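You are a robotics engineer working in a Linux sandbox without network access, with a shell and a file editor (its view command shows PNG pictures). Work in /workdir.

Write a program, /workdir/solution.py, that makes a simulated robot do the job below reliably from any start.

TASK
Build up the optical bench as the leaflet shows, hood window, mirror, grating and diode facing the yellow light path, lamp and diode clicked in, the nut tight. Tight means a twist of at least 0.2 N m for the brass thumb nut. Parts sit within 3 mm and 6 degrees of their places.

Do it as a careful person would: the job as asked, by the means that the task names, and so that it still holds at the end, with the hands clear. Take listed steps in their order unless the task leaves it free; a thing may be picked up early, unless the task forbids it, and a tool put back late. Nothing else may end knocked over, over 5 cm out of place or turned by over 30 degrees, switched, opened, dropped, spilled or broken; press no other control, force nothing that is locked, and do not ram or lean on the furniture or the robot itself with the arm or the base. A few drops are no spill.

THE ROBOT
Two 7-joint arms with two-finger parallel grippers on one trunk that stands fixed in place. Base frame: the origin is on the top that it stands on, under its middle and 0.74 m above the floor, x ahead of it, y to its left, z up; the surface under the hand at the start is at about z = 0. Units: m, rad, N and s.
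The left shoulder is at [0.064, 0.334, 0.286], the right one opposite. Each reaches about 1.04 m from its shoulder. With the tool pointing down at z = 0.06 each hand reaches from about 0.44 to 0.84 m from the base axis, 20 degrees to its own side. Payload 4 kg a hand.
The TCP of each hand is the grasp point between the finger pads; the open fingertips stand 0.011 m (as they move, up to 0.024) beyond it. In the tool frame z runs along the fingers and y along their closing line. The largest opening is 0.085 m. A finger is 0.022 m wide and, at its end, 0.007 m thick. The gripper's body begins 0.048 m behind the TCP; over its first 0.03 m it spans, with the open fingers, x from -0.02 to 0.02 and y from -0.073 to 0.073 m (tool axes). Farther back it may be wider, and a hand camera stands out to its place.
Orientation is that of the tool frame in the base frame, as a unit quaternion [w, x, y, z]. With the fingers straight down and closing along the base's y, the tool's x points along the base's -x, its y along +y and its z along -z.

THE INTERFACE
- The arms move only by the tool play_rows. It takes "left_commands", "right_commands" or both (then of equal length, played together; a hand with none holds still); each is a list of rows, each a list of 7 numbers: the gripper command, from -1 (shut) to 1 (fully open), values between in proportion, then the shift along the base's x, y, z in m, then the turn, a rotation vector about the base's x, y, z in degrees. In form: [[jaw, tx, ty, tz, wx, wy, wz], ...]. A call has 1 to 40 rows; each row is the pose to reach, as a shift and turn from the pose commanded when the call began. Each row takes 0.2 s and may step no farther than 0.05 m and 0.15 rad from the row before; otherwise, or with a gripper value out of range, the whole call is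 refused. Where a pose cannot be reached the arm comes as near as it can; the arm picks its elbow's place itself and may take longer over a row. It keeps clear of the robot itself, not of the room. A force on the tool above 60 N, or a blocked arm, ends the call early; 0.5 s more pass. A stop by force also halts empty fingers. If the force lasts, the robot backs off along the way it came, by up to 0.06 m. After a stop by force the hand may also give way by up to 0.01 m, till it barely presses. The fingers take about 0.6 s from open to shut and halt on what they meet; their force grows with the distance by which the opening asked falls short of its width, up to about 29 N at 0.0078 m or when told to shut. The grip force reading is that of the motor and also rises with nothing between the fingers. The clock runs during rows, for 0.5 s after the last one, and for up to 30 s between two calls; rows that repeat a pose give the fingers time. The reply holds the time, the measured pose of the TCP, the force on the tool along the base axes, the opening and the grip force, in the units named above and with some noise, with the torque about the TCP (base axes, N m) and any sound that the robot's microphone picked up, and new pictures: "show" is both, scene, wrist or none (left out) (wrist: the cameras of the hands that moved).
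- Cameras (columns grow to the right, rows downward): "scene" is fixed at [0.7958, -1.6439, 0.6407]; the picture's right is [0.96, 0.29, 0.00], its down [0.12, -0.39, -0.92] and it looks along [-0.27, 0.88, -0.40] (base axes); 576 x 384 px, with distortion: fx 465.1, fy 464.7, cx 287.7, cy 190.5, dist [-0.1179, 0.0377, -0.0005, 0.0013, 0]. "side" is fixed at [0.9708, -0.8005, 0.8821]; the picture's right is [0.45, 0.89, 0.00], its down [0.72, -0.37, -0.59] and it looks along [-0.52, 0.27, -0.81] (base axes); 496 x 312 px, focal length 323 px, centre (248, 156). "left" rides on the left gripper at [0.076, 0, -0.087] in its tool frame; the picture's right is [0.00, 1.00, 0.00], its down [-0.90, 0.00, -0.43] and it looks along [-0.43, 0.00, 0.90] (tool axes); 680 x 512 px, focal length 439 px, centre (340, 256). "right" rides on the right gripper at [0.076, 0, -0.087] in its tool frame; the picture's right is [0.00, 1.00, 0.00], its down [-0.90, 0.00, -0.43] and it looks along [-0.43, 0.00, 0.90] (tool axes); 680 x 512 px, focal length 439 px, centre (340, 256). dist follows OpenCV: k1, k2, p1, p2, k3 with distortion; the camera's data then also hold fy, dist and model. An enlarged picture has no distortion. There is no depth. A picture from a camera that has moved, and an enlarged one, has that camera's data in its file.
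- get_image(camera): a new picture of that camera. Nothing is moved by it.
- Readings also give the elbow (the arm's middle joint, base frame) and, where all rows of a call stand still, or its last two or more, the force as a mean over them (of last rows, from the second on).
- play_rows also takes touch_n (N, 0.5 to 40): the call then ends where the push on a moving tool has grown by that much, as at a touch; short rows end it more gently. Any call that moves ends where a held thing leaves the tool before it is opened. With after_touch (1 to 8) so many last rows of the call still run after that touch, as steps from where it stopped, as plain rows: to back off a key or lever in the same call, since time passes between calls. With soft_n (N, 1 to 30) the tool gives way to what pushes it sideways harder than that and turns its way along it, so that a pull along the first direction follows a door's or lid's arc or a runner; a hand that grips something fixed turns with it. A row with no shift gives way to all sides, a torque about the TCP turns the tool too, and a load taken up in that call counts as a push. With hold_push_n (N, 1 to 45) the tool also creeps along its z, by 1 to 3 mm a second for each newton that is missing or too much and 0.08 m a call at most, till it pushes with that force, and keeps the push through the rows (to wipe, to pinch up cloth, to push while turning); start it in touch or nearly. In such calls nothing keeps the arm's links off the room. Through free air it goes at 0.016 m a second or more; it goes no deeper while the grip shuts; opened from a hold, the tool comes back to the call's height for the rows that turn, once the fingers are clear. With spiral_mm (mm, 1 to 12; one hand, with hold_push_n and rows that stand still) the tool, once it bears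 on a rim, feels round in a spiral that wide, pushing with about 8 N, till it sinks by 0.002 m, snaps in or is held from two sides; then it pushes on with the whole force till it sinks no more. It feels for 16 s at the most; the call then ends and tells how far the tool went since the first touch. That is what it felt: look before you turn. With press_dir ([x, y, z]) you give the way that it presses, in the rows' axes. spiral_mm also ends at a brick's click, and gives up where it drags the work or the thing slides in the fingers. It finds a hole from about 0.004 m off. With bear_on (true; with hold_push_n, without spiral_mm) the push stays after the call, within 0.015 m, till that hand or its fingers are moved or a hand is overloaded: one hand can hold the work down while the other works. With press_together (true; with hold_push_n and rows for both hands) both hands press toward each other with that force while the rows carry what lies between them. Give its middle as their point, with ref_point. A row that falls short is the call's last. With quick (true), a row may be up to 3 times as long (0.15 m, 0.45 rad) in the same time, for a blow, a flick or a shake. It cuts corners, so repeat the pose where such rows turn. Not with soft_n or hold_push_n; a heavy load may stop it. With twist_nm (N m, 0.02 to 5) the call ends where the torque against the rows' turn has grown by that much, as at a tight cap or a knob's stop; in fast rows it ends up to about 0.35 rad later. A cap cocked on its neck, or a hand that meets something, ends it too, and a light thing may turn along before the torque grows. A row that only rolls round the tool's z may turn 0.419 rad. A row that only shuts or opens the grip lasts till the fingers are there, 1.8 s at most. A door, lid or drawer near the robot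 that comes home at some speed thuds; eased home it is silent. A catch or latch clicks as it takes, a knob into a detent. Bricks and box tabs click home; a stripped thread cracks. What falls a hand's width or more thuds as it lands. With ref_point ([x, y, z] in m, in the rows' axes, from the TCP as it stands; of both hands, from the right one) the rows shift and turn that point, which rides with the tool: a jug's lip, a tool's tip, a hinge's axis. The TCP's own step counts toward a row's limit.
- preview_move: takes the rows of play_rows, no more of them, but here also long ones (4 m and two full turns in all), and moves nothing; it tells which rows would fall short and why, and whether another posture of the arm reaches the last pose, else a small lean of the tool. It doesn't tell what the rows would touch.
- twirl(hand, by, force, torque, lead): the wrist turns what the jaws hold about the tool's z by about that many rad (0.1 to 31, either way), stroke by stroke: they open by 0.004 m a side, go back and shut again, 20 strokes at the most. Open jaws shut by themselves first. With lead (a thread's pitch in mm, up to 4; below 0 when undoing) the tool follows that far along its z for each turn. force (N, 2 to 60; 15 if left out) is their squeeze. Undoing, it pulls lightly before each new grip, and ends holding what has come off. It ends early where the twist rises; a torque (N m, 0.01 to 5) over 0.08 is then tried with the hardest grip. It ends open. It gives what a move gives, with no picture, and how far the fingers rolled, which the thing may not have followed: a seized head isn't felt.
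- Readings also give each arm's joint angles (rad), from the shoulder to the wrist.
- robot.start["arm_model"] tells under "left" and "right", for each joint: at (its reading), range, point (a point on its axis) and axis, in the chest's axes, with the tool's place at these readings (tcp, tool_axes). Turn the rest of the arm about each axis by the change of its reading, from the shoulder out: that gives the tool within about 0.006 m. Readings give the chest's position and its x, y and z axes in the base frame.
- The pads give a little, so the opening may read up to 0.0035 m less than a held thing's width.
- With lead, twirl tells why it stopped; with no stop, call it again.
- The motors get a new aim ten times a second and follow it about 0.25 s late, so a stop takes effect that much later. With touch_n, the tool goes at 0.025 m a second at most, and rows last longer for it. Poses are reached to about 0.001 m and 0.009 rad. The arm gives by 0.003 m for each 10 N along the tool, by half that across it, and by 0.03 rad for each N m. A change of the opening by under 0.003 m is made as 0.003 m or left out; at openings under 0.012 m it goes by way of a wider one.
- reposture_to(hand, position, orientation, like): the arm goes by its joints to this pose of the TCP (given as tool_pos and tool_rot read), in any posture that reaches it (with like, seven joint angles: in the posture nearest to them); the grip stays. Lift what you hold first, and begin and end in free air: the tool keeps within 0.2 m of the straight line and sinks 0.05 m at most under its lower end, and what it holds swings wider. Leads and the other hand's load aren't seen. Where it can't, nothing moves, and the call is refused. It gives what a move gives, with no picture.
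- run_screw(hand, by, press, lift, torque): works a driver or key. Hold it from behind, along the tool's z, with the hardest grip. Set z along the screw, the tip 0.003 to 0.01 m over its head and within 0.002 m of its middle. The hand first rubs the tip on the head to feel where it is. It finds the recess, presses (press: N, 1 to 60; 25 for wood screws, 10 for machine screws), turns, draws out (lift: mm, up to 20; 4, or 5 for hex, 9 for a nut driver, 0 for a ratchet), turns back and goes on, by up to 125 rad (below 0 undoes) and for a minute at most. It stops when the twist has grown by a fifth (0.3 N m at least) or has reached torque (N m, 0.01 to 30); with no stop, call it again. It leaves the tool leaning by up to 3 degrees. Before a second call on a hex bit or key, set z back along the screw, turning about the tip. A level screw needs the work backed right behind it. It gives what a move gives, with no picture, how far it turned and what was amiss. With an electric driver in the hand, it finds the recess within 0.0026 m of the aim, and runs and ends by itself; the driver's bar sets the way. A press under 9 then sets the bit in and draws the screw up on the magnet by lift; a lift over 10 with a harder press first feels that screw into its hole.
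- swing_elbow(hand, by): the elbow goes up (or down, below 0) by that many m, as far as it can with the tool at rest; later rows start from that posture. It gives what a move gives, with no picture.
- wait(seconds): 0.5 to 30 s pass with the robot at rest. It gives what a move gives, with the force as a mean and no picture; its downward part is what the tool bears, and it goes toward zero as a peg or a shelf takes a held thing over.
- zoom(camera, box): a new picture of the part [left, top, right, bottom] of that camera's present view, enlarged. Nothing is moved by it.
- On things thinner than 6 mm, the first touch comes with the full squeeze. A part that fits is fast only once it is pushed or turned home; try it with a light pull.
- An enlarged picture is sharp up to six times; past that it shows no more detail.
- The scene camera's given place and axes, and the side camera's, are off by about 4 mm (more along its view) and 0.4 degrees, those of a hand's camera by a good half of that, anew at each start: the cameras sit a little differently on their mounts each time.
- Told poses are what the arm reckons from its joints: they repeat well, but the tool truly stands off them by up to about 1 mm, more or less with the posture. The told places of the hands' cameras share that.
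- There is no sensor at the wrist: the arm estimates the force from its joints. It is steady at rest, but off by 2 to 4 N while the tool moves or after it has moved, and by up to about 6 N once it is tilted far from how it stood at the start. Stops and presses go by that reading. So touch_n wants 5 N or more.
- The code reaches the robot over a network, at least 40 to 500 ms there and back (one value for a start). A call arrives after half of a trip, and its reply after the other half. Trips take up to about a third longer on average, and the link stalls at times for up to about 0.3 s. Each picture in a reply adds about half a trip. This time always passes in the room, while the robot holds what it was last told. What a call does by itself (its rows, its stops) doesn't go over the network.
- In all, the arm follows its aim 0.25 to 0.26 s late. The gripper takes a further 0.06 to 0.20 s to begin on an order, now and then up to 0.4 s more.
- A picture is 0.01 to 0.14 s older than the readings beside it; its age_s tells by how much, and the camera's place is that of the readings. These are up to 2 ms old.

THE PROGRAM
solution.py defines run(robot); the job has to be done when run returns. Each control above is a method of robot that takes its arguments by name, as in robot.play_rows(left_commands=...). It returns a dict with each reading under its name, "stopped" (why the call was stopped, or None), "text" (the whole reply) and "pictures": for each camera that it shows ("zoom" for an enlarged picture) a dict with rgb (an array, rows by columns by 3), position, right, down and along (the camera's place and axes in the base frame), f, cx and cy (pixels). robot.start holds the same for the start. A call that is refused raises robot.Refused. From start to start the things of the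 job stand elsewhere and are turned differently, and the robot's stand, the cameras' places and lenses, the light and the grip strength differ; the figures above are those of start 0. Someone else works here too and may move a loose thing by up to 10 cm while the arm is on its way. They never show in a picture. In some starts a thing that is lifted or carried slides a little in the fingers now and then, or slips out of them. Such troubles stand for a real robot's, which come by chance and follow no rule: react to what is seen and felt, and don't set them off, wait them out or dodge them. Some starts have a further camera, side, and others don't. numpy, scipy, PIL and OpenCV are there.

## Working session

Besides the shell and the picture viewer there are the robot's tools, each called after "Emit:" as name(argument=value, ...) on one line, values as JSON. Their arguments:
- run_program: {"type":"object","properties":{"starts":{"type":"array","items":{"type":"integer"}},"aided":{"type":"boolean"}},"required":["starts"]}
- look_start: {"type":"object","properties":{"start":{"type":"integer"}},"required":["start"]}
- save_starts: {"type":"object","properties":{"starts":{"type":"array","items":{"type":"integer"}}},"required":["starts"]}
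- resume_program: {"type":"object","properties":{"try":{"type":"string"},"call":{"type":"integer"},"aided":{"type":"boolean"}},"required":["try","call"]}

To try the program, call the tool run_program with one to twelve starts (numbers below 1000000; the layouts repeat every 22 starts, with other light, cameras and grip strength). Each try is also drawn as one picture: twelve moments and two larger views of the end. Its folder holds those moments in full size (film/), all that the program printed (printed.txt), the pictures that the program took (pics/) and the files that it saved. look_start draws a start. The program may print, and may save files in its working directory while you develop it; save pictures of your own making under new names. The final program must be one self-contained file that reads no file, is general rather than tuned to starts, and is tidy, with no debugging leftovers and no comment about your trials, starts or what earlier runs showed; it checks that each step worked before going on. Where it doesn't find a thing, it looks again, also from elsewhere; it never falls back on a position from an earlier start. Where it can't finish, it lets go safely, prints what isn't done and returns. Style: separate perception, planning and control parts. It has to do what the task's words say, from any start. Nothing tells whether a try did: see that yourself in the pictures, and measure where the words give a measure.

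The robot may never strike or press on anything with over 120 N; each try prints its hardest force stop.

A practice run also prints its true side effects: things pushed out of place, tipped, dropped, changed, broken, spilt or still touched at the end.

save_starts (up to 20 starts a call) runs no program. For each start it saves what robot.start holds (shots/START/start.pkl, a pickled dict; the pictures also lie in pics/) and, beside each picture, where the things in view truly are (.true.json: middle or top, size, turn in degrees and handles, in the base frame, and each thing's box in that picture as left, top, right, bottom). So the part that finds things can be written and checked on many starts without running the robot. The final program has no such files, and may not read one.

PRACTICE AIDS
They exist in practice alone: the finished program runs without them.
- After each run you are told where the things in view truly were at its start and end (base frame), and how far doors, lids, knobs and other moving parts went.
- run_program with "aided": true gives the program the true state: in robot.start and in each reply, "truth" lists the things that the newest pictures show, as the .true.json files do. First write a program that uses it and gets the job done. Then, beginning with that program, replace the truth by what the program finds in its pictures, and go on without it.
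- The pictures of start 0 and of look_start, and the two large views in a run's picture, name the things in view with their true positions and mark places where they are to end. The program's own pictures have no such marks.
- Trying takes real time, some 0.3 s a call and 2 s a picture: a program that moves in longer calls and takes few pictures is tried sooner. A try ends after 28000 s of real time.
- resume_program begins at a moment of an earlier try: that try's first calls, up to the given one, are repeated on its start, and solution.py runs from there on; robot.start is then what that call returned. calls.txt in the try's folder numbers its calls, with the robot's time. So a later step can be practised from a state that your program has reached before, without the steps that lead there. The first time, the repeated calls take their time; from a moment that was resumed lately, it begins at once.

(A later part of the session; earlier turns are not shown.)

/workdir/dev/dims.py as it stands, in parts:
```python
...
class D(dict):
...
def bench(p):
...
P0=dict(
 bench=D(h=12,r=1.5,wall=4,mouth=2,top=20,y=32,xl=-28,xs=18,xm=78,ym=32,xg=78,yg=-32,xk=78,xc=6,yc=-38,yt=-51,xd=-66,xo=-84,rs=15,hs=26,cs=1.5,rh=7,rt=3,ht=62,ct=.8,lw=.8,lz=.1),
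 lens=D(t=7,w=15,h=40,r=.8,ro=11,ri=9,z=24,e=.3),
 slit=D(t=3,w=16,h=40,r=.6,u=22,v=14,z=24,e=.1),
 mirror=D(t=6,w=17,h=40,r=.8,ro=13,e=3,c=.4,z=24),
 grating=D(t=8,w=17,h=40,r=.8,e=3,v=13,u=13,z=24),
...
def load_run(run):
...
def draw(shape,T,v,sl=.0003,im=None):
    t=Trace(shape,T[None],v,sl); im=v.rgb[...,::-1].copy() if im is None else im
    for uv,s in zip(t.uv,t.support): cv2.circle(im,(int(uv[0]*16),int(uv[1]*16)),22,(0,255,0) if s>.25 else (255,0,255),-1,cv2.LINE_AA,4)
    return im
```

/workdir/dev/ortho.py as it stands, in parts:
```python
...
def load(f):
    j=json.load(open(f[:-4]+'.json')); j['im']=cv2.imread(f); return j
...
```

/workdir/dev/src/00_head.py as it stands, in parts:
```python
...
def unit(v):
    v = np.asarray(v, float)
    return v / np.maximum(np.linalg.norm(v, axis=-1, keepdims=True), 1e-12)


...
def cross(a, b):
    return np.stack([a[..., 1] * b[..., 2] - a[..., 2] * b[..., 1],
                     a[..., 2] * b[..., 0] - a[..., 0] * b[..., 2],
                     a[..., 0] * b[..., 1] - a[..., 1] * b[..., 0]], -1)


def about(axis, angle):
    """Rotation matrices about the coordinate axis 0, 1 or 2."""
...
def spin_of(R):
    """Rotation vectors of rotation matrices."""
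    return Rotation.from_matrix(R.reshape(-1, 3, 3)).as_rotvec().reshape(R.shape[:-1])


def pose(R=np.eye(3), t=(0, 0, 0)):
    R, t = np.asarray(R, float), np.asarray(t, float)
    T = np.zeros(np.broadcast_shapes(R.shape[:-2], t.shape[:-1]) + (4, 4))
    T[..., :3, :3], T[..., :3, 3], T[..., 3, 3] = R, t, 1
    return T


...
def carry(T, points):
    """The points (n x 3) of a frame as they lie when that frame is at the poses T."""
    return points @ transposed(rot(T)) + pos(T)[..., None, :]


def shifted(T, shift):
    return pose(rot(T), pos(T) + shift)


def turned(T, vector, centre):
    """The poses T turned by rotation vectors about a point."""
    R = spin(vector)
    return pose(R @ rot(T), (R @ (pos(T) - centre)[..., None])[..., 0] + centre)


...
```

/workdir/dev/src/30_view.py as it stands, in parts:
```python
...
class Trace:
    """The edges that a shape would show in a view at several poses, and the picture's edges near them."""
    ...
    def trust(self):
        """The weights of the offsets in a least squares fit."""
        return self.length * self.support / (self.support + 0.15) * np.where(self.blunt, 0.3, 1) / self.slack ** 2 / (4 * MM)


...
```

```bash
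cd /workdir; cat dev/src/10_shape.py dev/src/30_view.py
```

```text
# ======================================================================================
# Shapes
# ======================================================================================

COLOURS = ("table", "tan", "dark", "metal", "red", "blue", "green", "brass", "copper", "glass", "any")


def frame(x=0, y=0, z=0, axis=Z, yaw=0):
    """A frame for the shape tables: origin in mm, the way that its z points, yaw in degrees."""
    axis = np.asarray(axis, float)
    tip = cross(Z, axis)
    R = spin(unit(tip) * np.arccos(axis[2])) if tip.any() else np.diag([1, axis[2], axis[2]])
    return pose(about(2, np.radians(yaw)) @ R, np.array([x, y, z]) * MM)


class Solid:
    """A box or a cylinder along z, given by its middle frame and its half sizes."""

    def __init__(self, T, half, is_round, opaque=True):
        self.T, self.half, self.is_round, self.opaque = T, np.asarray(half, float), is_round, opaque

    def distance(self, points):
        """Signed distance of points from the surface."""
        local = np.abs((points - pos(self.T)) @ rot(self.T))
        if self.is_round:
            gap = np.stack([np.hypot(local[..., 0], local[..., 1]), local[..., 2]], -1) - self.half[1:]
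        else:
            gap = local - self.half
        return np.linalg.norm(np.maximum(gap, 0), axis=-1) + np.minimum(gap.max(-1), 0)

    def blocks(self, points, ways, shrink):
        """Whether the rays from the points pass through the solid, made smaller by shrink."""
        o, d = (points - pos(self.T)) @ rot(self.T), ways @ rot(self.T)
        half = np.maximum(self.half - shrink, 0.3 * self.half)
        near, far = 0.0, np.inf
        for k in (2,) if self.is_round else (0, 1, 2):
            rate = 1 / np.where(np.abs(d[..., k]) < 1e-9, 1e-9, d[..., k])
            middle, reach = -o[..., k] * rate, half[k] * np.abs(rate)
            near, far = np.maximum(near, middle - reach), np.minimum(far, middle + reach)
        if self.is_round:
            a = d[..., 0] ** 2 + d[..., 1] ** 2 + 1e-12
            middle = -(o[..., 0] * d[..., 0] + o[..., 1] * d[..., 1]) / a
            square = middle ** 2 - (o[..., 0] ** 2 + o[..., 1] ** 2 - half[0] ** 2) / a
            reach = np.where(square > 0, np.sqrt(np.abs(square)), -1)
            near, far = np.maximum(near, middle - reach), np.minimum(far, middle + reach)
        return near < far


class Shape:
    """A rigid thing, as solids, coloured surface samples and samples of the edges that pictures show.

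    An edge sample has a middle, a tangent, the normals of its two faces and the radius by which it
    is rounded.  The outline of a cylinder is an edge with no faces.
    """

    def __init__(self, edge_step=4.0, skin_step=2.5):
        self.edge_step, self.skin_step = edge_step, skin_step
        self.solids, self._edges, self._skin, self._paint = [], [], [], []

    def _add_edges(self, T, middle, tangent, first, second, radius, length, weight):
        n = len(middle)
        ways = [np.broadcast_to(v, (n, 3)) @ rot(T).T for v in (tangent, first, second)]
        self._edges.append(np.column_stack(
            [carry(T, middle * MM), *ways, np.tile([radius * MM, length * MM, weight], (n, 1))]))

    def _add_skin(self, T, points, normals, area, colour):
        n = len(points)
        self._skin.append(np.column_stack(
            [carry(T, points * MM), np.broadcast_to(normals, (n, 3)) @ rot(T).T,
             np.broadcast_to(area, n) * MM * MM, np.full(n, COLOURS.index(colour))]))

    @staticmethod
    def _spread(length, step, least=1):
        n = max(least, int(length / step + 0.61))
        return (np.arange(n) + 0.5) / n

    def line(self, a, b, first=Z, second=Z, radius=0.0, at=frame(), weight=1.0):
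        a, b = np.asarray(a, float), np.asarray(b, float)
        length = np.linalg.norm(b - a)
        share = self._spread(length, self.edge_step)
        self._add_edges(at, a + share[:, None] * (b - a), unit(b - a), first, second, radius,
                        length / len(share), weight)

    def circle(self, r, h=0.0, first=(0, 1), second=(0, 1), at=frame(), weight=1.0):
        """A round edge; the normals of its faces are given as (outward, upward)."""
        out = heading(2 * np.pi * self._spread(2 * np.pi * r, self.edge_step, 10))
        self._add_edges(at, r * out + h * Z, cross(Z, out), first[0] * out + first[1] * Z,
                        second[0] * out + second[1] * Z, 0.0, 2 * np.pi * r / len(out), weight)

    def box(self, x, y, z, colour, radius=0.0, at=frame(), weight=1.0):
        low, high = np.array([x, y, z], float).T
        half, axes = (high - low) / 2, np.eye(3)
        T = at @ frame(*(low + high) / 2)
        self.solids.append(Solid(T, half * MM, False))
        for k in range(3):
            i, j = (k + 1) % 3, (k + 2) % 3
            for si, sj in itertools.product((-1, 1), repeat=2):
                corner = si * (half[i] - radius) * axes[i] + sj * (half[j] - radius) * axes[j]
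                reach = (half[k] - radius) * axes[k]
                if weight:
                    self.line(corner - reach, corner + reach, si * axes[i], sj * axes[j], radius, T, weight)
            uv = grid(*[2 * self._spread(2 * half[m], self.skin_step) - 1 for m in (i, j)])
            face = uv[:, :1] * half[i] * axes[i] + uv[:, 1:] * half[j] * axes[j]
            for side in (-1, 1):
                self._add_skin(T, face + side * half[k] * axes[k], side * axes[k],
                               4 * half[i] * half[j] / len(uv), colour)

    def lathe(self, profile, colour, at=frame(), weight=1.0, opaque=True):
        """A turned body; the profile (radius, height) runs out along its bottom, up, and in along its top."""
        profile = np.array(profile, float)
        runs = np.diff(profile, axis=0)
        normals = unit(runs[:, ::-1] * [1, -1])
        for k, (r, h) in enumerate(profile):
            if r > 0 and weight:
                self.circle(r, h, normals[max(k - 1, 0)], normals[min(k, len(runs) - 1)], at, weight)
        for (r, h), run, normal in zip(profile, runs, normals):
            length = np.linalg.norm(run)
            shares = self._spread(length, self.skin_step)
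            for share in shares:
                ring = r + share * run[0]
                out = heading(2 * np.pi * self._spread(2 * np.pi * ring, self.skin_step, 4))
                self._add_skin(at, ring * out + (h + share * run[1]) * Z, normal[0] * out + normal[1] * Z,
                               2 * np.pi * ring * length / len(shares) / len(out), colour)
            if run[1] > 0:
                width = r + min(run[0], 0) if abs(run[0]) < 2 else r + run[0] / 2
                self.solids.append(Solid(at @ frame(z=h + run[1] / 2), np.array([width, width, run[1] / 2]) * MM,
                                         True, opaque))
            if run[1] > 0 and run[0] == 0 and weight:
                self.line(h * Z, (h + run[1]) * Z, 0 * Z, 0 * Z, r, at, weight)
                self.line((h + run[1]) * Z, h * Z, 0 * Z, 0 * Z, r, at, weight)

    def disc(self, r, colour, at, weight=1.0):
        """A round spot on a face."""
        self.circle(r, at=at, weight=weight)
        self._paint.append((Solid(at, np.array([r, r, 0.7]) * MM, True), colour))

    def patch(self, u, v, colour, at, weight=1.0):
        """A rectangular spot on a face, u by v in size."""
        corners = np.array([[-u, -v, 0], [u, -v, 0], [u, v, 0], [-u, v, 0]]) / 2
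        for k in range(4 if weight else 0):
            self.line(corners[k - 1], corners[k], at=at, weight=weight)
        self._paint.append((Solid(at, np.array([u / 2, v / 2, 0.7]) * MM, False), colour))

    def done(self):
        """Drops the samples that lie inside and gathers the rest in arrays."""
        edges, skin = np.vstack(self._edges or [np.zeros((0, 15))]), np.vstack(self._skin)
        self.opaque = [s for s in self.solids if s.opaque]
        self.hull = skin[self.distance(skin[:, :3]) > -0.2 * MM, :3]
        skin = skin[self.distance(skin[:, :3] + 0.3 * MM * skin[:, 3:6]) > 0]
        for spot, colour in self._paint:
            skin[spot.distance(skin[:, :3]) < 0, 7] = COLOURS.index(colour)
        self.points, self.normals, self.areas, self.colours = skin[:, :3], skin[:, 3:6], skin[:, 6], skin[:, 7].astype(int)
        self.edge, self.tangent, self.first, self.second = (edges[:, k:k + 3] for k in (0, 3, 6, 9))
        self.radius, self.length, self.weight = edges[:, 12:].T
        self.outward = unit(self.first + self.second)
        self.is_outline = ~self.outward.any(1)
        self.corners = np.vstack([carry(s.T, s.half * (
            np.vstack([heading(np.arange(24) * np.pi / 12) + side * Z for side in (-1, 1)]) if s.is_round
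            else grid((-1, 1), (-1, 1), (-1, 1)))) for s in self.solids])
        self.middle = (self.corners.min(0) + self.corners.max(0)) / 2
        self.reach = np.linalg.norm(self.corners - self.middle, axis=1).max()
        return self

    def distance(self, points):
        return np.min([s.distance(points) for s in self.solids], axis=0)

    def hides(self, points, ways, shrink=0.45 * MM):
        hidden = np.zeros(points.shape[:-1], bool)
        for solid in self.opaque:
            hidden |= solid.blocks(points, ways, shrink)
        return hidden


# ======================================================================================
# Perception
# ======================================================================================

class View:
    """A picture and the pose of its camera (x right, y down, z along)."""

    def __init__(self, rgb, T, f, cx, cy):
        self.rgb, self.T, self.f = rgb, T, f
        self.centre = np.array([cx, cy]) - 0.5
        self._edges = {}

    def project(self, points):
        """Pixel places and depths of points."""
        local = (points - pos(self.T)) @ rot(self.T)
        depth = np.maximum(local[..., 2], 1e-3)
        return self.centre + self.f * local[..., :2] / depth[..., None], depth

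    def inside(self, uv, margin=0):
        height, width = self.rgb.shape[:2]
        return ((uv[..., 0] >= margin) & (uv[..., 0] <= width - 1 - margin)
                & (uv[..., 1] >= margin) & (uv[..., 1] <= height - 1 - margin))

    def rays(self, uv):
        flat = (np.asarray(uv, float) - self.centre) / self.f
        return unit(np.concatenate([flat, np.ones_like(flat[..., :1])], -1)) @ rot(self.T).T

    def edge_field(self, level):
        """The colour structure tensor of the picture shrunk by 2 ** level, in units of a clear edge."""
        if level not in self._edges:
            image = self.rgb.astype(np.float32)
            for _ in range(level):
                image = cv2.pyrDown(image)
            image = cv2.GaussianBlur(image, (0, 0), 0.6 if level else 0.8)
            light = cv2.GaussianBlur(image.mean(2), (0, 0), 4) + 60
            gx, gy = (cv2.Scharr(image, cv2.CV_32F, *way) / 32 for way in ((1, 0), (0, 1)))
            field = np.dstack([dot(gx, gx), dot(gx, gy), dot(gy, gy)]) / light[..., None] ** 2
            clear = max(0.03, 4 * np.sqrt(np.percentile(field[::3, ::3, 0] + field[::3, ::3, 2], 35)))
            self._edges[level] = (field / clear ** 2).astype(np.float32)
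        return self._edges[level]


def sample(image, uv):
    """An image's values at the places uv, zero outside it."""
    flat = uv.reshape(-1, 2).astype(np.float32)
    padded = np.zeros((len(flat) // 1024 + 1, 1024, 2), np.float32)
    padded.reshape(-1, 2)[:len(flat)] = flat
    values = cv2.remap(image, padded, None, cv2.INTER_LINEAR)
    return values.reshape((-1,) + image.shape[2:])[:len(flat)].reshape(uv.shape[:-1] + image.shape[2:])


class Trace:
    """The edges that a shape would show in a view at several poses, and the picture's edges near them."""

    def __init__(self, shape, T, view, slack, others=(), stride=1):
        pick = slice(None, None, stride)
        tangent, outward = shape.tangent[pick], shape.outward[pick]
        eye = carry(inverse(T), pos(view.T)[None])
        way = unit(eye - shape.edge[pick])
        first, second = dot(way, shape.first[pick]), dot(way, shape.second[pick])
        side = unit(cross(tangent, way))
        side *= np.where(dot(side, outward) < 0, -1, 1)[..., None]
        crease = (first > 0) & (second > 0)
        points = shape.edge[pick] + shape.radius[pick, None] * np.where(crease[..., None], outward, side)
        owner, index = np.nonzero((np.maximum(first, second) > 0.1) | shape.is_outline[pick])
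        points, way = points[owner, index], way[owner, index]
        shown = ~shape.hides(points, way)
        points = (rot(T)[owner] @ points[..., None])[..., 0] + pos(T)[owner]
        uv, depth = view.project(points)
        shown &= view.inside(uv, 3) & ~hidden_by(others, points, pos(view.T))
        owner, index, points, way, uv, depth = (a[shown] for a in (owner, index, points, way, uv, depth))
        along = (rot(T)[owner] @ tangent[index, :, None])[..., 0]
        plane = cross(points - pos(view.T), along) @ rot(view.T)
        plane /= np.hypot(plane[:, 0], plane[:, 1])[:, None] + 1e-12
        self.owner, self.index, self.points, self.uv = owner, index * stride, points, uv
        self.normal, self.push = plane[:, :2], plane @ rot(view.T).T
        self.pixel = depth / view.f
        self.length = stride * (shape.length * shape.weight)[self.index] * np.sqrt(
            np.maximum(1 - dot(way, tangent[index]) ** 2, 0))
        self.blunt = crease[owner, index] & (shape.radius[self.index] > 0.3 * MM)
        self._search(view, slack)

    def _search(self, view, slack):
        """Finds each sample's offset to the picture's edges, and how well they bear it out (0 to 1)."""
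        pixel = np.median(self.pixel) if len(self.pixel) else 1.0
        level = int(np.clip(np.round(np.log2(slack / pixel / 1.8)), 0, 3))
        step = self.pixel * 2 ** level
        spread = max(slack / pixel / 2 ** level, 0.7)
        offsets = np.arange(-np.ceil(2.2 * spread) - 1, np.ceil(2.2 * spread) + 2)
        field = sample(view.edge_field(level), self.uv[:, None] / 2 ** level + offsets[:, None] * self.normal[:, None])
        nx, ny = self.normal.T[:, :, None].astype(np.float32)
        across = nx * nx * field[..., 0] + 2 * nx * ny * field[..., 1] + ny * ny * field[..., 2]
        strength = np.sqrt(np.maximum(across - 3 * (field[..., 0] + field[..., 2] - across), 0))
        before, here, after = strength[:, :-2], strength[:, 1:-1], strength[:, 2:]
        peak = (here >= before) & (here > after)
        place = offsets[1:-1] + np.where(peak, (after - before) / (4 * here - 2 * before - 2 * after + 1e-9), 0)
        support = peak * np.maximum(here - 0.2, 0) / (here + 0.6) * np.exp(-0.5 * (place / spread) ** 2)
        self.support = support.max(1)
        self.offset = step * (support ** 3 * place).sum(1) / ((support ** 3).sum(1) + 1e-12)
        self.slack = spread * step

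    def trust(self):
        """The weights of the offsets in a least squares fit."""
        return self.length * self.support / (self.support + 0.15) * np.where(self.blunt, 0.3, 1) / self.slack ** 2 / (4 * MM)


def hidden_by(others, points, eye):
    """Whether points are hidden from the eye by other things, given as (shape, pose)."""
    hidden = np.zeros(points.shape[:-1], bool)
    for shape, T in others:
        local = (points - pos(T)) @ rot(T)
        hidden |= shape.hides(local, unit((eye - points) @ rot(T)))
    return hidden
```

```bash
cd /workdir; cat dev/dims.py dev/fitbench.py dev/xlib.py dev/xkin.py dev/x3.py
```

```text
"""parametric shapes, for measuring only"""
import glob
src=''.join(open(f).read() for f in sorted(glob.glob('/workdir/dev/src/[013]0_*.py')))
exec(src)
class D(dict):
    __getattr__=dict.__getitem__
def pocket(s,p,x,y,yaw,u,v,base,top,colour='dark'):
    at=frame(x,y,0,yaw=yaw); a,b=u/2+p.wall,v/2+p.wall; c,d=u/2+p.mouth,v/2+p.mouth
    for sx in (-1,1):
        s.box(sorted((sx*(u/2+.5),sx*a)),(-b,b),(base,top-1.2),colour,at=at,weight=0)
        s.box((-a,a),sorted((sx*(v/2+.5),sx*b)),(base,top-1.2),colour,at=at,weight=0)
        s.line((sx*a,-b,top),(sx*a,b,top),at=at); s.line((-a,sx*b,top),(a,sx*b,top),at=at)
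        s.line((sx*c,-d,top),(sx*c,d,top),at=at,weight=.5); s.line((-c,sx*d,top),(c,sx*d,top),at=at,weight=.5)
def bench(p):
    s=Shape(4,8)
    s.box((-115,115),(-68,68),(0,p.h),'dark',p.r)
    for x,y,yaw,u,v in ((p.xl,p.y,0,14,30),(p.xs,p.y,0,6,32),(p.xm,p.ym,45,12,34),(p.xg,p.yg,-45,16,34),(p.xc,p.yc,0,30,44),(p.xd,-p.y,0,10,30)):
        pocket(s,p,x,y,yaw,u,v,p.h,p.top)
    s.lathe([(p.rs,p.h),(p.rs,p.hs-p.cs),(p.rs-p.cs,p.hs),(p.rh,p.hs)],'metal',frame(p.xo,p.y))
    s.lathe([(p.rt,p.h),(p.rt,p.ht-p.ct),(p.rt-p.ct,p.ht),(0,p.ht)],'metal',frame(p.xc,p.yt))
    for w in (-p.lw,p.lw):
        z=p.h+p.lz
        for a,b in ((-66,-42),(-14,8),(28,45)): s.line((a,p.y+w,z),(b,p.y+w,z))
        for a,b in ((-54,-36),(-24,-16),(-8,20),(28,62)): s.line((a,-p.y+w,z),(b,-p.y+w,z))
        for a,b in ((-14,-6),(6,14)): s.line((p.xk+w,a,z),(p.xk+w,b,z))
    return s.done()
def lens(p):
    s=Shape(2); s.box((-p.t,p.t),(-p.w,p.w),(0,p.h),'red',p.r)
    for k in (-1,1):
        s.disc(p.ro,'dark',frame(k*(p.t+p.e),0,p.z,axis=k*X)); s.disc(p.ri,'glass',frame(k*(p.t+p.e),0,p.z,axis=k*X))
    return s.done()
def slit(p):
    s=Shape(2); s.box((-p.t,p.t),(-p.w,p.w),(0,p.h),'brass',p.r)
    for k in (-1,1):
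        s.patch(p.u,p.v,'dark',frame(k*(p.t+p.e),0,p.z,axis=k*X))
    return s.done()
def mirror(p):
    s=Shape(2); s.box((-p.t,p.t),(-p.w,p.w),(0,p.h),'blue',p.r)
    s.lathe([(p.ro,0),(p.ro,p.e-p.c),(p.ro-p.c,p.e),(0,p.e)],'metal',frame(p.t,0,p.z,axis=X))
    return s.done()
def grating(p):
    s=Shape(2); s.box((-p.t,p.t),(-p.w,p.w),(0,p.h),'green',p.r)
    s.box((p.t,p.t+p.e),(-p.v,p.v),(p.z-p.u,p.z+p.u),'any')
    return s.done()
def diode(p):
    s=Shape(2); s.box((-p.t,p.t),(-p.w,p.w),(0,p.f),'dark',p.r)
    s.box((p.b0,p.b1),(-p.v,p.v),(p.f,p.h),'green')
    s.lathe([(p.ro,p.b1),(p.ro,p.e-p.c),(p.ro-p.c,p.e),(0,p.e)],'brass',frame(0,0,p.z,axis=X))
    s.disc(p.ri,'dark',frame(p.e,0,p.z,axis=X))
    return s.done()
def cell(p):
    s=Shape(2); s.box((-p.t,p.t),(-p.w,p.w),(0,p.h),'metal',p.r)
    s.disc(p.rh,'dark',frame(0,p.yh,p.h))
    for k in (-1,1):
        s.lathe([(p.ro,0),(p.ro,p.e),(0,p.e)],'copper',frame(k*p.t,p.y,p.z,axis=k*X))
        s.disc(p.ri,'dark',frame(k*(p.t+p.e),p.y,p.z,axis=k*X))
        s.lathe([(p.rp,0),(p.rp,p.lp-p.cp),(p.rp-p.cp,p.lp),(0,p.lp)],'copper',frame(k*p.xp,p.w,p.zp,axis=Y))
    return s.done()
def hood(p):
    s=Shape(3); s.lathe([(p.rb,0),(p.r,0),(p.r,p.f0)],'metal')
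    for k in range(5):
        z=p.f0+k*p.fp; s.lathe([(p.r,z),(p.rf,z),(p.rf,z+p.ft),(p.r,z+p.ft),(p.r,z+p.fp if k<4 else p.h)],'metal')
    s.circle(p.ri,p.h)
    s.lathe([(p.rs,p.s0),(p.rs,p.s1-p.c),(p.rs-p.c,p.s1),(0,p.s1)],'dark',frame(0,0,p.z,axis=X))
    s.disc(p.rw,'glass',frame(p.s1,0,p.z,axis=X))
    return s.done()
def lamp(p):
    s=Shape(2); s.lathe([(0,0),(p.rp-p.cp,0),(p.rp,p.cp),(p.rp,p.h0),(p.r,p.h0),(p.r,p.h1-p.c),(p.r-p.c,p.h1),(p.rg,p.h1)],'metal')
    s.lathe([(p.ri,p.h1),(p.ri,p.hi),(0,p.hi)],'metal')
    s.lathe([(p.rg,p.h1),(p.rg,p.hg),(p.rt,p.h),(0,p.h)],'glass',weight=.5,opaque=False)
    return s.done()
def nut(p):
    s=Shape(2); s.lathe([(p.rb,0),(p.rc-p.cc,0),(p.rc,p.cc),(p.rc,p.h0),(p.r-p.c,p.h0),(p.r,p.h0+p.c),(p.r,p.h-p.c),(p.r-p.c,p.h),(p.rt,p.h)],'brass')
    return s.done()
P0=dict(
 bench=D(h=12,r=1.5,wall=4,mouth=2,top=20,y=32,xl=-28,xs=18,xm=78,ym=32,xg=78,yg=-32,xk=78,xc=6,yc=-38,yt=-51,xd=-66,xo=-84,rs=15,hs=26,cs=1.5,rh=7,rt=3,ht=62,ct=.8,lw=.8,lz=.1),
 lens=D(t=7,w=15,h=40,r=.8,ro=11,ri=9,z=24,e=.3),
 slit=D(t=3,w=16,h=40,r=.6,u=22,v=14,z=24,e=.1),
 mirror=D(t=6,w=17,h=40,r=.8,ro=13,e=3,c=.4,z=24),
 grating=D(t=8,w=17,h=40,r=.8,e=3,v=13,u=13,z=24),
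 diode=D(t=5,w=15,f=10,r=.8,b0=-1,b1=1,v=15,h=44,ro=7,e=9,c=.6,z=24,ri=4.5),
 cell=D(t=15,w=22,h=34,r=1.2,rh=3.5,yh=-13,ro=7,e=.8,y=8,z=24,ri=2,rp=4.5,lp=9,cp=.8,xp=7,zp=24),
 hood=D(rb=17.5,r=20,f0=38,fp=6,ft=2.5,rf=23,h=66,ri=15.5,rs=8,s0=19,s1=29,c=.5,z=24,rw=5),
 lamp=D(rp=5,cp=1,h0=10,r=13,h1=22,c=1,rg=11,ri=5,hi=43,hg=50,rt=6,h=56),
 nut=D(rb=4,rc=7.5,cc=.6,h0=5,r=12.7,c=.8,h=15,rt=3.5))
import json,os
NAMES=dict(bench='optical bench',lens='red lens holder',slit='brass slit plate',mirror='blue mirror holder',grating='green grating holder',cell='flow cell',hood='lamp hood',diode='diode board',lamp='deuterium lamp',nut='brass thumb nut')
MOUNT=pose(np.array([[0,1,0],[-0.9027,0,-0.4303],[-0.4303,0,0.9027]]).T,[0.0757,0,-0.087]); MOUNT[:3,:3]=spin(spin_of(rot(MOUNT)))
def load_run(run):
    J=[(f,json.load(open(f))) for f in sorted(glob.glob(f'/workdir/runs/{run}/x*.json'))]
    told=np.array([pose(spin(spin_of(np.array([j['right'],j['down'],j['along']]).T)),j['position']) for f,j in J])
    nom=np.array([pose(j['R'],j['p']) for f,j in J])@MOUNT
    dt=(pos(nom)-pos(told)).mean(0); dw=spin_of(rot(nom)@transposed(rot(told))).mean(0)
    V={}
    for (f,j),T in zip(J,told):
        v=View(cv2.imread(f[:-5]+'.png')[...,::-1].copy(),pose(spin(dw)@rot(T),pos(T)+dt),j['f'],j['cx'],j['cy']); v.name=os.path.basename(f)[:-5]; v.q=j['q']
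        V[v.name]=v
    return V,{t['name']:t for t in J[-1][1]['truth']}
def refine(shape,T,views,slacks,its=3):
    T=T.copy()
    for sl in slacks:
        for _ in range(its):
            H=np.zeros((len(T),6,6)); g=np.zeros((len(T),6)); c=carry(T,shape.middle[None])[:,0]; sc=np.zeros(len(T))
            for v in views:
                t=Trace(shape,T,v,sl); J=np.hstack([t.push,cross(t.points-c[t.owner],t.push)]); w=t.trust()
                np.add.at(H,t.owner,w[:,None,None]*J[:,:,None]*J[:,None]); np.add.at(g,t.owner,(w*t.offset)[:,None]*J)
                np.add.at(sc,t.owner,t.length*(t.support-.25)*1000)
            H+=np.diag([1,1,1]+[shape.reach**2]*3)*.5/sl**2
            d=np.linalg.solve(H,g[...,None])[...,0]; T=shifted(turned(T,d[:,3:],c),d[:,:3])
    return T,sc
def draw(shape,T,v,sl=.0003,im=None):
    t=Trace(shape,T[None],v,sl); im=v.rgb[...,::-1].copy() if im is None else im
    for uv,s in zip(t.uv,t.support): cv2.circle(im,(int(uv[0]*16),int(uv[1]*16)),22,(0,255,0) if s>.25 else (255,0,255),-1,cv2.LINE_AA,4)
    return im
import sys; sys.path.insert(0,'/workdir/dev')
from dims import *
np.set_printoptions(precision=2,suppress=True,linewidth=150)
p=D(P0['bench']); S=bench(p)
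for run in ('004_start3','005_start3','006_start3','006_start6','006_start4'):
    V,tr=load_run(run); t=tr['optical bench']; T=pose(about(2,np.radians(t['yaw'])),[*t['centre'][:2],0])[None]
    vs=[v for n,v in V.items() if 'bench' in n or 'optical' in n]
    T1,sc=refine(S,T,vs,(.002,.001,.0005))
    print(run,(pos(T1)-pos(T))*1000,np.degrees(spin_of(rot(T1)@transposed(rot(T)))),sc)
cv2.imwrite('/tmp/a.png',np.hstack([draw(S,T1[0],v,.0005) for v in vs[:3]]))
import numpy as np, cv2, os, sys, time, json
from scipy.spatial.transform import Rotation as Rot
def unit(v): v=np.asarray(v,float); return v/np.linalg.norm(v)
def q2R(q): return Rot.from_quat([q[1],q[2],q[3],q[0]]).as_matrix()
def R2q(R): q=Rot.from_matrix(R).as_quat(); return [q[3],q[0],q[1],q[2]]
def Rz(a): return Rot.from_euler('z',a,degrees=True).as_matrix()
def Ry(a): return Rot.from_euler('y',a,degrees=True).as_matrix()
def Rx(a): return Rot.from_euler('x',a,degrees=True).as_matrix()
DOWN=np.diag([-1.,1,-1])
CAMP=np.array([0.076,0,-0.087]); CAMR=np.array([[0,1,0],[-0.9027,0,-0.4303],[-0.4303,0,0.9027]]).T
class X:
    def __init__(s,robot,hand):
        s.r=robot; s.h=hand; s.last=dict(robot.start); s.jaw=1.0; s.log=[]; s.n=0
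        s.truth={}
        s.up(robot.start)
    def up(s,r):
        for t in r.get('truth',[]) or []: s.truth[t['name']]=t
        if s.h+'_tool_pos' in r: s.last=r
        return r
    def pose(s): return np.array(s.last[s.h+'_tool_pos']), q2R(s.last[s.h+'_tool_rot'])
    def rows(s,rows,**k):
        return s.up(s.r.play_rows(**{s.h+'_commands':[[float(x) for x in r] for r in rows]},**k))
    def go(s,p=None,R=None,jaw=None,step=0.04,astep=0.13,hold=0,**k):
        if jaw is not None: s.jaw=jaw
        p0,R0=s.pose()
        p=p0 if p is None else np.asarray(p,float); R=R0 if R is None else R
        w=Rot.from_matrix(R@R0.T).as_rotvec(); d=p-p0
        n=int(max(1,np.ceil(np.linalg.norm(d)/step),np.ceil(np.linalg.norm(w)/astep)))
        rows=[[s.jaw,*(d*(i+1)/n),*np.degrees(w*(i+1)/n)] for i in range(n)]
        rows+= [rows[-1]]*hold
        r=s.rows(rows,**k)
        p1,R1=s.pose()
        if r['stopped'] or np.linalg.norm(p1-p)>0.003: print('GO',np.round(p,4),'->',p1,r['stopped'])
        return r
    def view_pose(s,tgt,yaw,pitch,dist):
        """camera looks at tgt; yaw: heading of tool -x ; pitch: tilt of the optical axis from straight down toward that heading"""
        R=Rz(yaw)@Ry(-(pitch-25.48))@DOWN
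        ax=R@CAMR[:,2]
        c=np.asarray(tgt)-ax*dist
        return c-R@CAMP,R
    def shot(s,tag,zoomat=None,z=3):
        p,R=s.pose()
        if zoomat is None:
            r=s.up(s.r.get_image(camera=s.h)); pic=r['pictures'][s.h]
        else:
            c=p+R@CAMP; v=(R@CAMR).T@(np.asarray(zoomat)-c); f=s.r.start['pictures'][s.h]['f']
            u,w=340+f*v[0]/v[2],256+f*v[1]/v[2]; a,b=340/z,256/z
            u=np.clip(u,a,680-a); w=np.clip(w,b,512-b)
            r=s.up(s.r.zoom(camera=s.h,box=[int(u-a),int(w-b),int(u+a),int(w+b)])); pic=r['pictures']['zoom']
        s.n+=1
        name=f'x{s.n:03d}_{tag}'
        cv2.imwrite(name+'.png',pic['rgb'][...,::-1])
        json.dump({**{k:(np.asarray(v).tolist()) for k,v in pic.items() if k!='rgb'},'p':p.tolist(),'R':R.tolist(),'q':s.last[s.h+'_joint angles'],'w':s.last[s.h+'_grip_width'],'truth':list(s.truth.values())},open(name+'.json','w'))
        return pic
def rot_axis(k,a):
    c,s=np.cos(a),np.sin(a); R=np.zeros(np.shape(a)+(3,3)); i,j=(k+1)%3,(k+2)%3
    R[...,k,k]=1; R[...,i,i]=c; R[...,j,j]=c; R[...,i,j]=-s; R[...,j,i]=s
    return R
class Kin:
    LIM=np.array([[-3.054,3.054],[-2.199,2.199],[-3.054,3.054],[0.035,2.53],[-3.054,3.054],[-2.042,2.042],[-3.054,3.054]])
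    AX=[(2,1),(1,1),(2,-1),(1,1),(2,-1),(1,1),(2,-1)]
    OFF=np.array([[0,0,0],[0,-0.0054,0],[0,-0.0064,0.2104],[0,0.0064,0.2104],[0,0.0064,0.2084],[0,0.0002,0.1059],[0,0.0002,0.1675]])
    def __init__(s,hand):
        s.M=np.array([1,1. if hand=='right' else -1.,1]); s.S=np.array([0.06,-0.33,0.2858])
    def chain(s,q):
        R=np.broadcast_to(np.eye(3),q.shape[:-1]+(3,3)); p=np.broadcast_to(s.S,q.shape[:-1]+(3,)); P=[];A=[]
        for i,(k,sg) in enumerate(s.AX):
            p=p+R@s.OFF[i]; P.append(p); A.append(sg*R[...,k]); R=R@rot_axis(k,sg*q[...,i])
        return np.stack(P,-2),np.stack(A,-2),p+0.142*R[...,2],R*[-1,-1,1]
    def fk(s,q):
        P,A,p,R=s.chain(np.asarray(q,float)); return P*s.M,p*s.M,R*np.outer(s.M,s.M)
    def ik(s,p,R,sw=np.radians([-60,-40,-20,0,20,40,60])):
        p=np.asarray(p)*s.M; R=np.asarray(R)*np.outer(s.M,s.M)
        a,b=0.4208,0.3143
        d=p-0.3095*R[...,2]-s.S; L=np.linalg.norm(d,axis=-1); u=d/L[...,None]
        c4=(L*L-a*a-b*b)/(2*a*b); q4=np.arccos(np.clip(c4,-1,1))
        al=(a*a-b*b+L*L)/(2*L); r=np.sqrt(np.clip(a*a-al*al,0,None))
        side=np.cross([0,0,1.],u); side/=np.linalg.norm(side,axis=-1,keepdims=True); up=np.cross(u,side)
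        E=(al[...,None]*u)[...,None,:]+r[...,None,None]*(np.cos(sw)[:,None]*up[...,None,:]+np.sin(sw)[:,None]*side[...,None,:])
        e1=E/np.linalg.norm(E,axis=-1,keepdims=True); e2=d[...,None,:]-E
        out=[]
        for flip in (1,-1):
            q1=np.arctan2(flip*e1[...,1],flip*e1[...,0]); q2=flip*np.arccos(np.clip(e1[...,2],-1,1))
            R2=rot_axis(2,q1)@rot_axis(1,q2); f=np.einsum('...ji,...j->...i',R2,e2)
            q3=-np.arctan2(f[...,1],f[...,0]); Q4=np.broadcast_to(q4[...,None],q1.shape)
            W=np.swapaxes(R2@rot_axis(2,-q3)@rot_axis(1,Q4),-1,-2)@(R*[-1,-1,1])[...,None,:,:]
            for g in (1,-1):
                q6=g*np.arccos(np.clip(W[...,2,2],-1,1)); q5=-np.arctan2(g*W[...,1,2],g*W[...,0,2]); q7=-np.arctan2(g*W[...,2,1],-g*W[...,2,0])
                out.append(np.stack([q1,q2,q3,Q4,q5,q6,q7],-1))
        q=np.concatenate(out,-2)
        margin=np.minimum(q-s.LIM[:,0],s.LIM[:,1]-q).min(-1)
        return q,margin
def best_q(x,K,p,R):
    q,m=K.ik(p,R); q0=np.array(x.last[x.h+'_joint angles'])
    ok=(m>0.12)&(np.abs(q[:,2])<1.6)
    if not ok.any(): return None
    c=np.abs(q-q0)@[.3,.3,.3,.3,.3,.3,.1]+np.abs(q[:,2])+0.5*np.abs(q[:,4])+1e3*~ok
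    return q[np.argmin(c)]
def jump(x,K,p,R):
    q=best_q(x,K,p,R)
    if q is None: return False
    t=x.last['clock']
    try: r=x.up(x.r.reposture_to(hand=x.h,position=[float(a) for a in p],orientation=[float(a) for a in R2q(R)],like=[float(a) for a in q]))
    except x.r.Refused as e:
        print('refused',e); return False
    print('J %.1fs'%(r['clock']-t),np.round(q,2),np.round(np.array(r[x.h+'_joint angles'])-q,2),np.round((x.pose()[0]-p)*1000,1),r['stopped'])
    return True
def run(robot):
    x=X(robot,'right'); K=Kin('right')
    T=x.truth
    s=int(os.getcwd().split('start')[-1])
    want={3:['optical bench','diode board','green grating holder','flow cell','brass thumb nut'],
          6:['optical bench','flow cell','brass thumb nut','lamp hood','green grating holder'],
          4:['optical bench','brass thumb nut','green grating holder','flow cell','lamp hood']}[s]
    for n in want:
        c=np.array(T[n]['centre'])
        for yw,pi in ((-45,55),(-10,15),(20,55),(80,50),(130,45),(-110,45)):
            d={'optical bench':0.3,'lamp hood':0.28}.get(n,0.24)
            p,R=x.view_pose(c,yw,pi,d)
            if p[2]<0.11: p[2]=0.11
            if n=='lamp hood' and yw==-110: continue
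            if best_q(x,K,p,R) is None or best_q(x,K,p+[0,0,0.05],R) is None: print('no',n,yw); continue
            if not jump(x,K,p+[0,0,0.05],R): continue
            q0=np.array(x.last['right_joint angles'])
            x.go(p,R,hold=1)
            x.shot(n.split()[-2] if n not in('flow cell',) else 'cell',c,{'optical bench':1.3,'lamp hood':3.3}.get(n,4.5))
            x.go(p+[0,0,0.05],R)
            print('  drift',np.round(np.array(x.last['right_joint angles'])-q0,2))
    print(x.last['text'][-300:])
```

View /workdir/start0/pics/000_side.png

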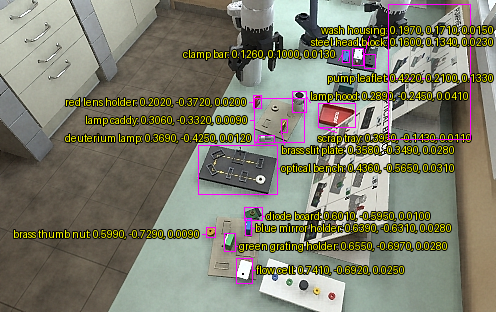

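View /workdir/start0/pics/000_right.png

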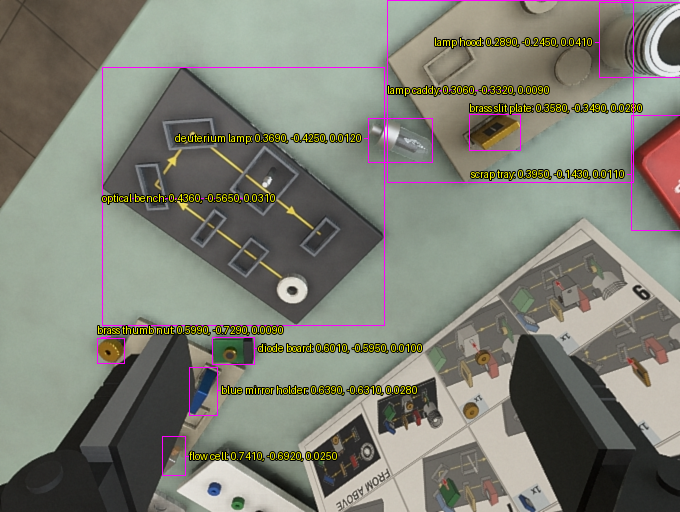

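View /workdir/start0/pics/000_scene.png

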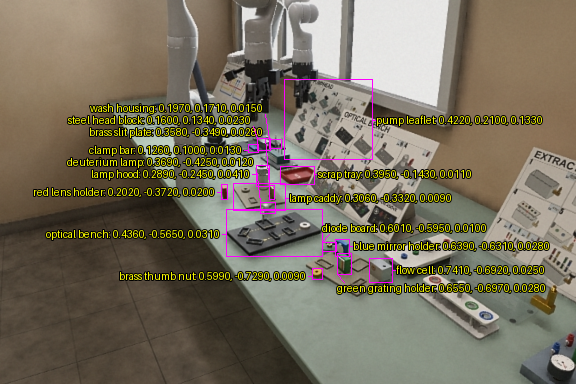

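```bash
cd /workdir; python3 dev/fitbench.py; ls runs/004_start3 runs/005_start3 | head -80; python3 -c "
import json;t=json.load(open('shots/0/pics/000_side.true.json')) if 0 else None
import glob;print(glob.glob('shots/0/*'),glob.glob('shots/0/pics/*'))"
```

```text
004_start3 [[0.16 1.08 1.1 ]] [[-0.72  0.26  0.03]] [4121.39]
005_start3 [[-1.3   0.53  1.69]] [[-0.28  0.13  0.07]] [1999.22]
006_start3 [[-0.59  0.94  1.34]] [[ 0.04  0.16 -0.08]] [1899.7]
006_start6 [[0.05 1.36 2.4 ]] [[-0.07 -0.06 -0.01]] [2398.57]
006_start4 [[ 0.05 -0.42  1.09]] [[-0.32 -0.37 -0.55]] [1629.21]
runs/004_start3:
calls.txt
film
film.png
pics
printed.txt
solution.py
x001_leaf.json
x001_leaf.png
x002_bench.json
x002_bench.png
x003_benchz.json
x003_benchz.png
x004_benchz.json
x004_benchz.png
x005_bench.json
x005_bench.png
x006_benchz.json
x006_benchz.png
x007_benchz.json
x007_benchz.png
x008_bench.json
x008_bench.png
x009_benchz.json
x009_benchz.png
x010_benchz.json
x010_benchz.png
x011_bench.json
x011_bench.png
x012_benchz.json
x012_benchz.png
x013_benchz.json
x013_benchz.png

runs/005_start3:
calls.txt
film
film.png
pics
printed.txt
solution.py
x001_optical.json
x001_optical.png
x002_optical.json
x002_optical.png
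x003_optical.json
x003_optical.png
x004_optical.json
x004_optical.png
x005_lamp.json
x005_lamp.png
x006_lamp.json
x006_lamp.png
x007_lamp.json
x007_lamp.png
x008_lamp.json
x008_lamp.png
x009_deuterium.json
x009_deuterium.png
x010_deuterium.json
x010_deuterium.png
x011_deuterium.json
x011_deuterium.png
x012_deuterium.json
x012_deuterium.png
x013_slit.json
x013_slit.png
x014_slit.json
x014_slit.png
x015_slit.json
x015_slit.png
x016_slit.json
x016_slit.png
x017_lens.json
x017_lens.png
x018_lens.json
x018_lens.png
x019_lens.json
x019_lens.png
x020_lens.json
['shots/0/start.pkl', 'shots/0/pics'] ['shots/0/pics/000_scene.png', 'shots/0/pics/000_left.json', 'shots/0/pics/000_left.png', 'shots/0/pics/000_side.true.json', 'shots/0/pics/000_scene.json', 'shots/0/pics/000_scene.true.json', 'shots/0/pics/000_right.true.json', 'shots/0/pics/000_right.png', 'shots/0/pics/000_left.true.json', 'shots/0/pics/000_side.json', 'shots/0/pics/000_right.json', 'shots/0/pics/000_side.png']
```

```bash
cd /workdir; cat > dev/fitdims.py <<'EOF'
import sys; sys.path.insert(0,'/workdir/dev')
from dims import *
import dims
np.set_printoptions(precision=2,suppress=True,linewidth=170)
def fit(fn,p,free,inst,slacks,its=3,vsig=(0.0004,0.0005),flat=False,psig=3.0):
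    """inst: list of dict(T,views). per-view shift corrections with prior"""
    p=D(p); n=len(free)
    for I in inst: I.setdefault('dv',[np.zeros(3) for v in I['views']])
    for sl in slacks:
      for _ in range(its):
        S=fn(p); dS=[]
        for k in free:
            for h in (1e-4,-1e-4):
                q=D(p); q[k]+=h; s=fn(q)
                if len(s.edge)==len(S.edge): break
            dS.append(((s.edge-S.edge)/h,(s.radius-S.radius)/h))
        N=n+sum(6+3*len(I['views']) for I in inst); H=np.zeros((N,N)); g=np.zeros(N); o=n
        H[:n,:n]+=np.eye(n)*(0.3e-3/sl)**2/psig**2*20
        sc=[]
        for I in inst:
            T=I['T']; c=carry(T,S.middle[None])[0]; o0=o; o+=6; s=[]
            for j,v in enumerate(I['views']):
                Tv=shifted(T,I['dv'][j]); t=Trace(S,Tv[None],v,sl); loc=(t.points-pos(Tv))@rot(Tv)
                d=unit(loc-S.edge[t.index]); pl=t.push@rot(T)
                J=np.zeros((len(loc),N))
                for k in range(n): J[:,k]=dot(pl,dS[k][0][t.index]+dS[k][1][t.index,None]*d)
                J[:,o0:o0+3]=t.push; J[:,o0+3:o0+6]=cross(t.points-c,t.push); J[:,o:o+3]=t.push
                w=t.trust(); H+=J.T@(w[:,None]*J); g+=J.T@(w*t.offset)
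                k=np.arange(o,o+3); lam=1/vsig[0]**2*(0.3e-3/sl)**2*3; H[k,k]+=lam; g[k]-=lam*I['dv'][j]; o+=3
                s.append((t.length*t.support).sum()/t.length.sum())
            k=np.arange(o0,o0+6); H[k,k]+=np.array([1,1,1]+[S.reach**2]*3)*.3/sl**2
            sc.append(np.mean(s))
        x=np.linalg.solve(H,g); o=n
        for k in range(n): p[free[k]]+=x[k]
        for I in inst:
            c=carry(I['T'],S.middle[None])[0]; I['T']=shifted(turned(I['T'],x[o+3:o+6],c),x[o:o+3]); o+=6
            for j in range(len(I['views'])): I['dv'][j]=I['dv'][j]+x[o:o+3]; o+=3
      print(sl,np.round(sc,2))
    print({k:round(float(v),2) for k,v in p.items()})
    return p
def sheet(S,inst,out,sl=.0003,cols=3,most=6):
    ims=[draw(S,shifted(I['T'],I['dv'][j]),v,sl) for I in inst for j,v in enumerate(I['views'])]
    ims=[ims[i] for i in np.unique(np.linspace(0,len(ims)-1,most).round().astype(int))]
    while len(ims)%cols: ims.append(ims[0]*0)
    cv2.imwrite(out,np.vstack([np.hstack(ims[i:i+cols]) for i in range(0,len(ims),cols)]))
if __name__=='__main__':
    inst=[]
    for run in ('004_start3','005_start3','006_start3','006_start6','006_start4'):
        V,tr=load_run(run); t=tr['optical bench']; T=pose(about(2,np.radians(t['yaw'])),[*t['centre'][:2],0])
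        inst.append(dict(T=T,T0=T,views=[v for n,v in V.items() if 'bench' in n or 'optical' in n])); print(t)
    p=D(P0['bench'])
    p=fit(bench,p,[k for k in p if k not in('lz',)],inst,(.002,.001,.0005,.0003))
    for I in inst: print((pos(I['T'])-pos(I['T0']))*1000,np.degrees(spin_of(rot(I['T'])@rot(I['T0']).T)),np.abs(I['dv']).max(0)*1000)
    sheet(bench(p),inst[:1],'/tmp/a.png',cols=2,most=4)
EOF
time python3 dev/fitdims.py
```

```text
{'name': 'optical bench', 'centre': [0.455, -0.546, 0.031], 'size': [0.23, 0.136, 0.062], 'yaw': -40.0, 'tilt': 0, 'foot_top_z': [0.0, 0.062]}
{'name': 'optical bench', 'centre': [0.455, -0.546, 0.031], 'size': [0.23, 0.136, 0.062], 'yaw': -40.0, 'tilt': 0, 'foot_top_z': [0.0, 0.062]}
{'name': 'optical bench', 'centre': [0.455, -0.546, 0.031], 'size': [0.23, 0.136, 0.062], 'yaw': -40.0, 'tilt': 0, 'foot_top_z': [0.0, 0.062]}
{'name': 'optical bench', 'centre': [0.476, -0.534, 0.031], 'size': [0.23, 0.136, 0.062], 'yaw': 29.0, 'tilt': 0, 'foot_top_z': [0.0, 0.062]}
{'name': 'optical bench', 'centre': [0.437, -0.55, 0.031], 'size': [0.23, 0.136, 0.062], 'yaw': 43.0, 'tilt': 0, 'foot_top_z': [0.0, 0.062]}
0.002 [0.79 0.81 0.81 0.76 0.78]
0.001 [0.8  0.78 0.78 0.75 0.74]
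0.0005 [0.78 0.71 0.69 0.66 0.65]
0.0003 [0.74 0.71 0.71 0.65 0.65]
{'h': 11.85, 'r': 1.73, 'wall': 4.17, 'mouth': 4.17, 'top': 20.18, 'y': 31.29, 'xl': -28.04, 'xs': 18.11, 'xm': 78.27, 'ym': 31.96, 'xg': 78.25, 'yg': -30.24, 'xk': 77.57, 'xc': 6.12, 'yc': -38.45, 'yt': -50.48, 'xd': -66.02, 'xo': -82.19, 'rs': 15.13, 'hs': 21.08, 'cs': -0.02, 'rh': 5.15, 'rt': 2.71, 'ht': 59.39, 'ct': 0.68, 'lw': 0.0, 'lz': 0.1}
[-0.61  1.39  4.26] [-0.36  0.43 -0.03] [1.76 1.32 0.24]
[-1.82  0.18  3.24] [-0.18  0.22  0.01] [0.91 1.92 0.75]
[-1.04  0.43  3.17] [-0.13  0.11  0.03] [2.35 2.06 0.91]
[-0.12  0.91  2.73] [-0.19 -0.09 -0.14] [0.84 0.67 0.21]
[-0.   -0.21  1.16] [-0.12 -0.1  -0.79] [1.72 1.54 0.44]
real	0m8.537s
user	0m11.585s
sys	0m0.164s
```

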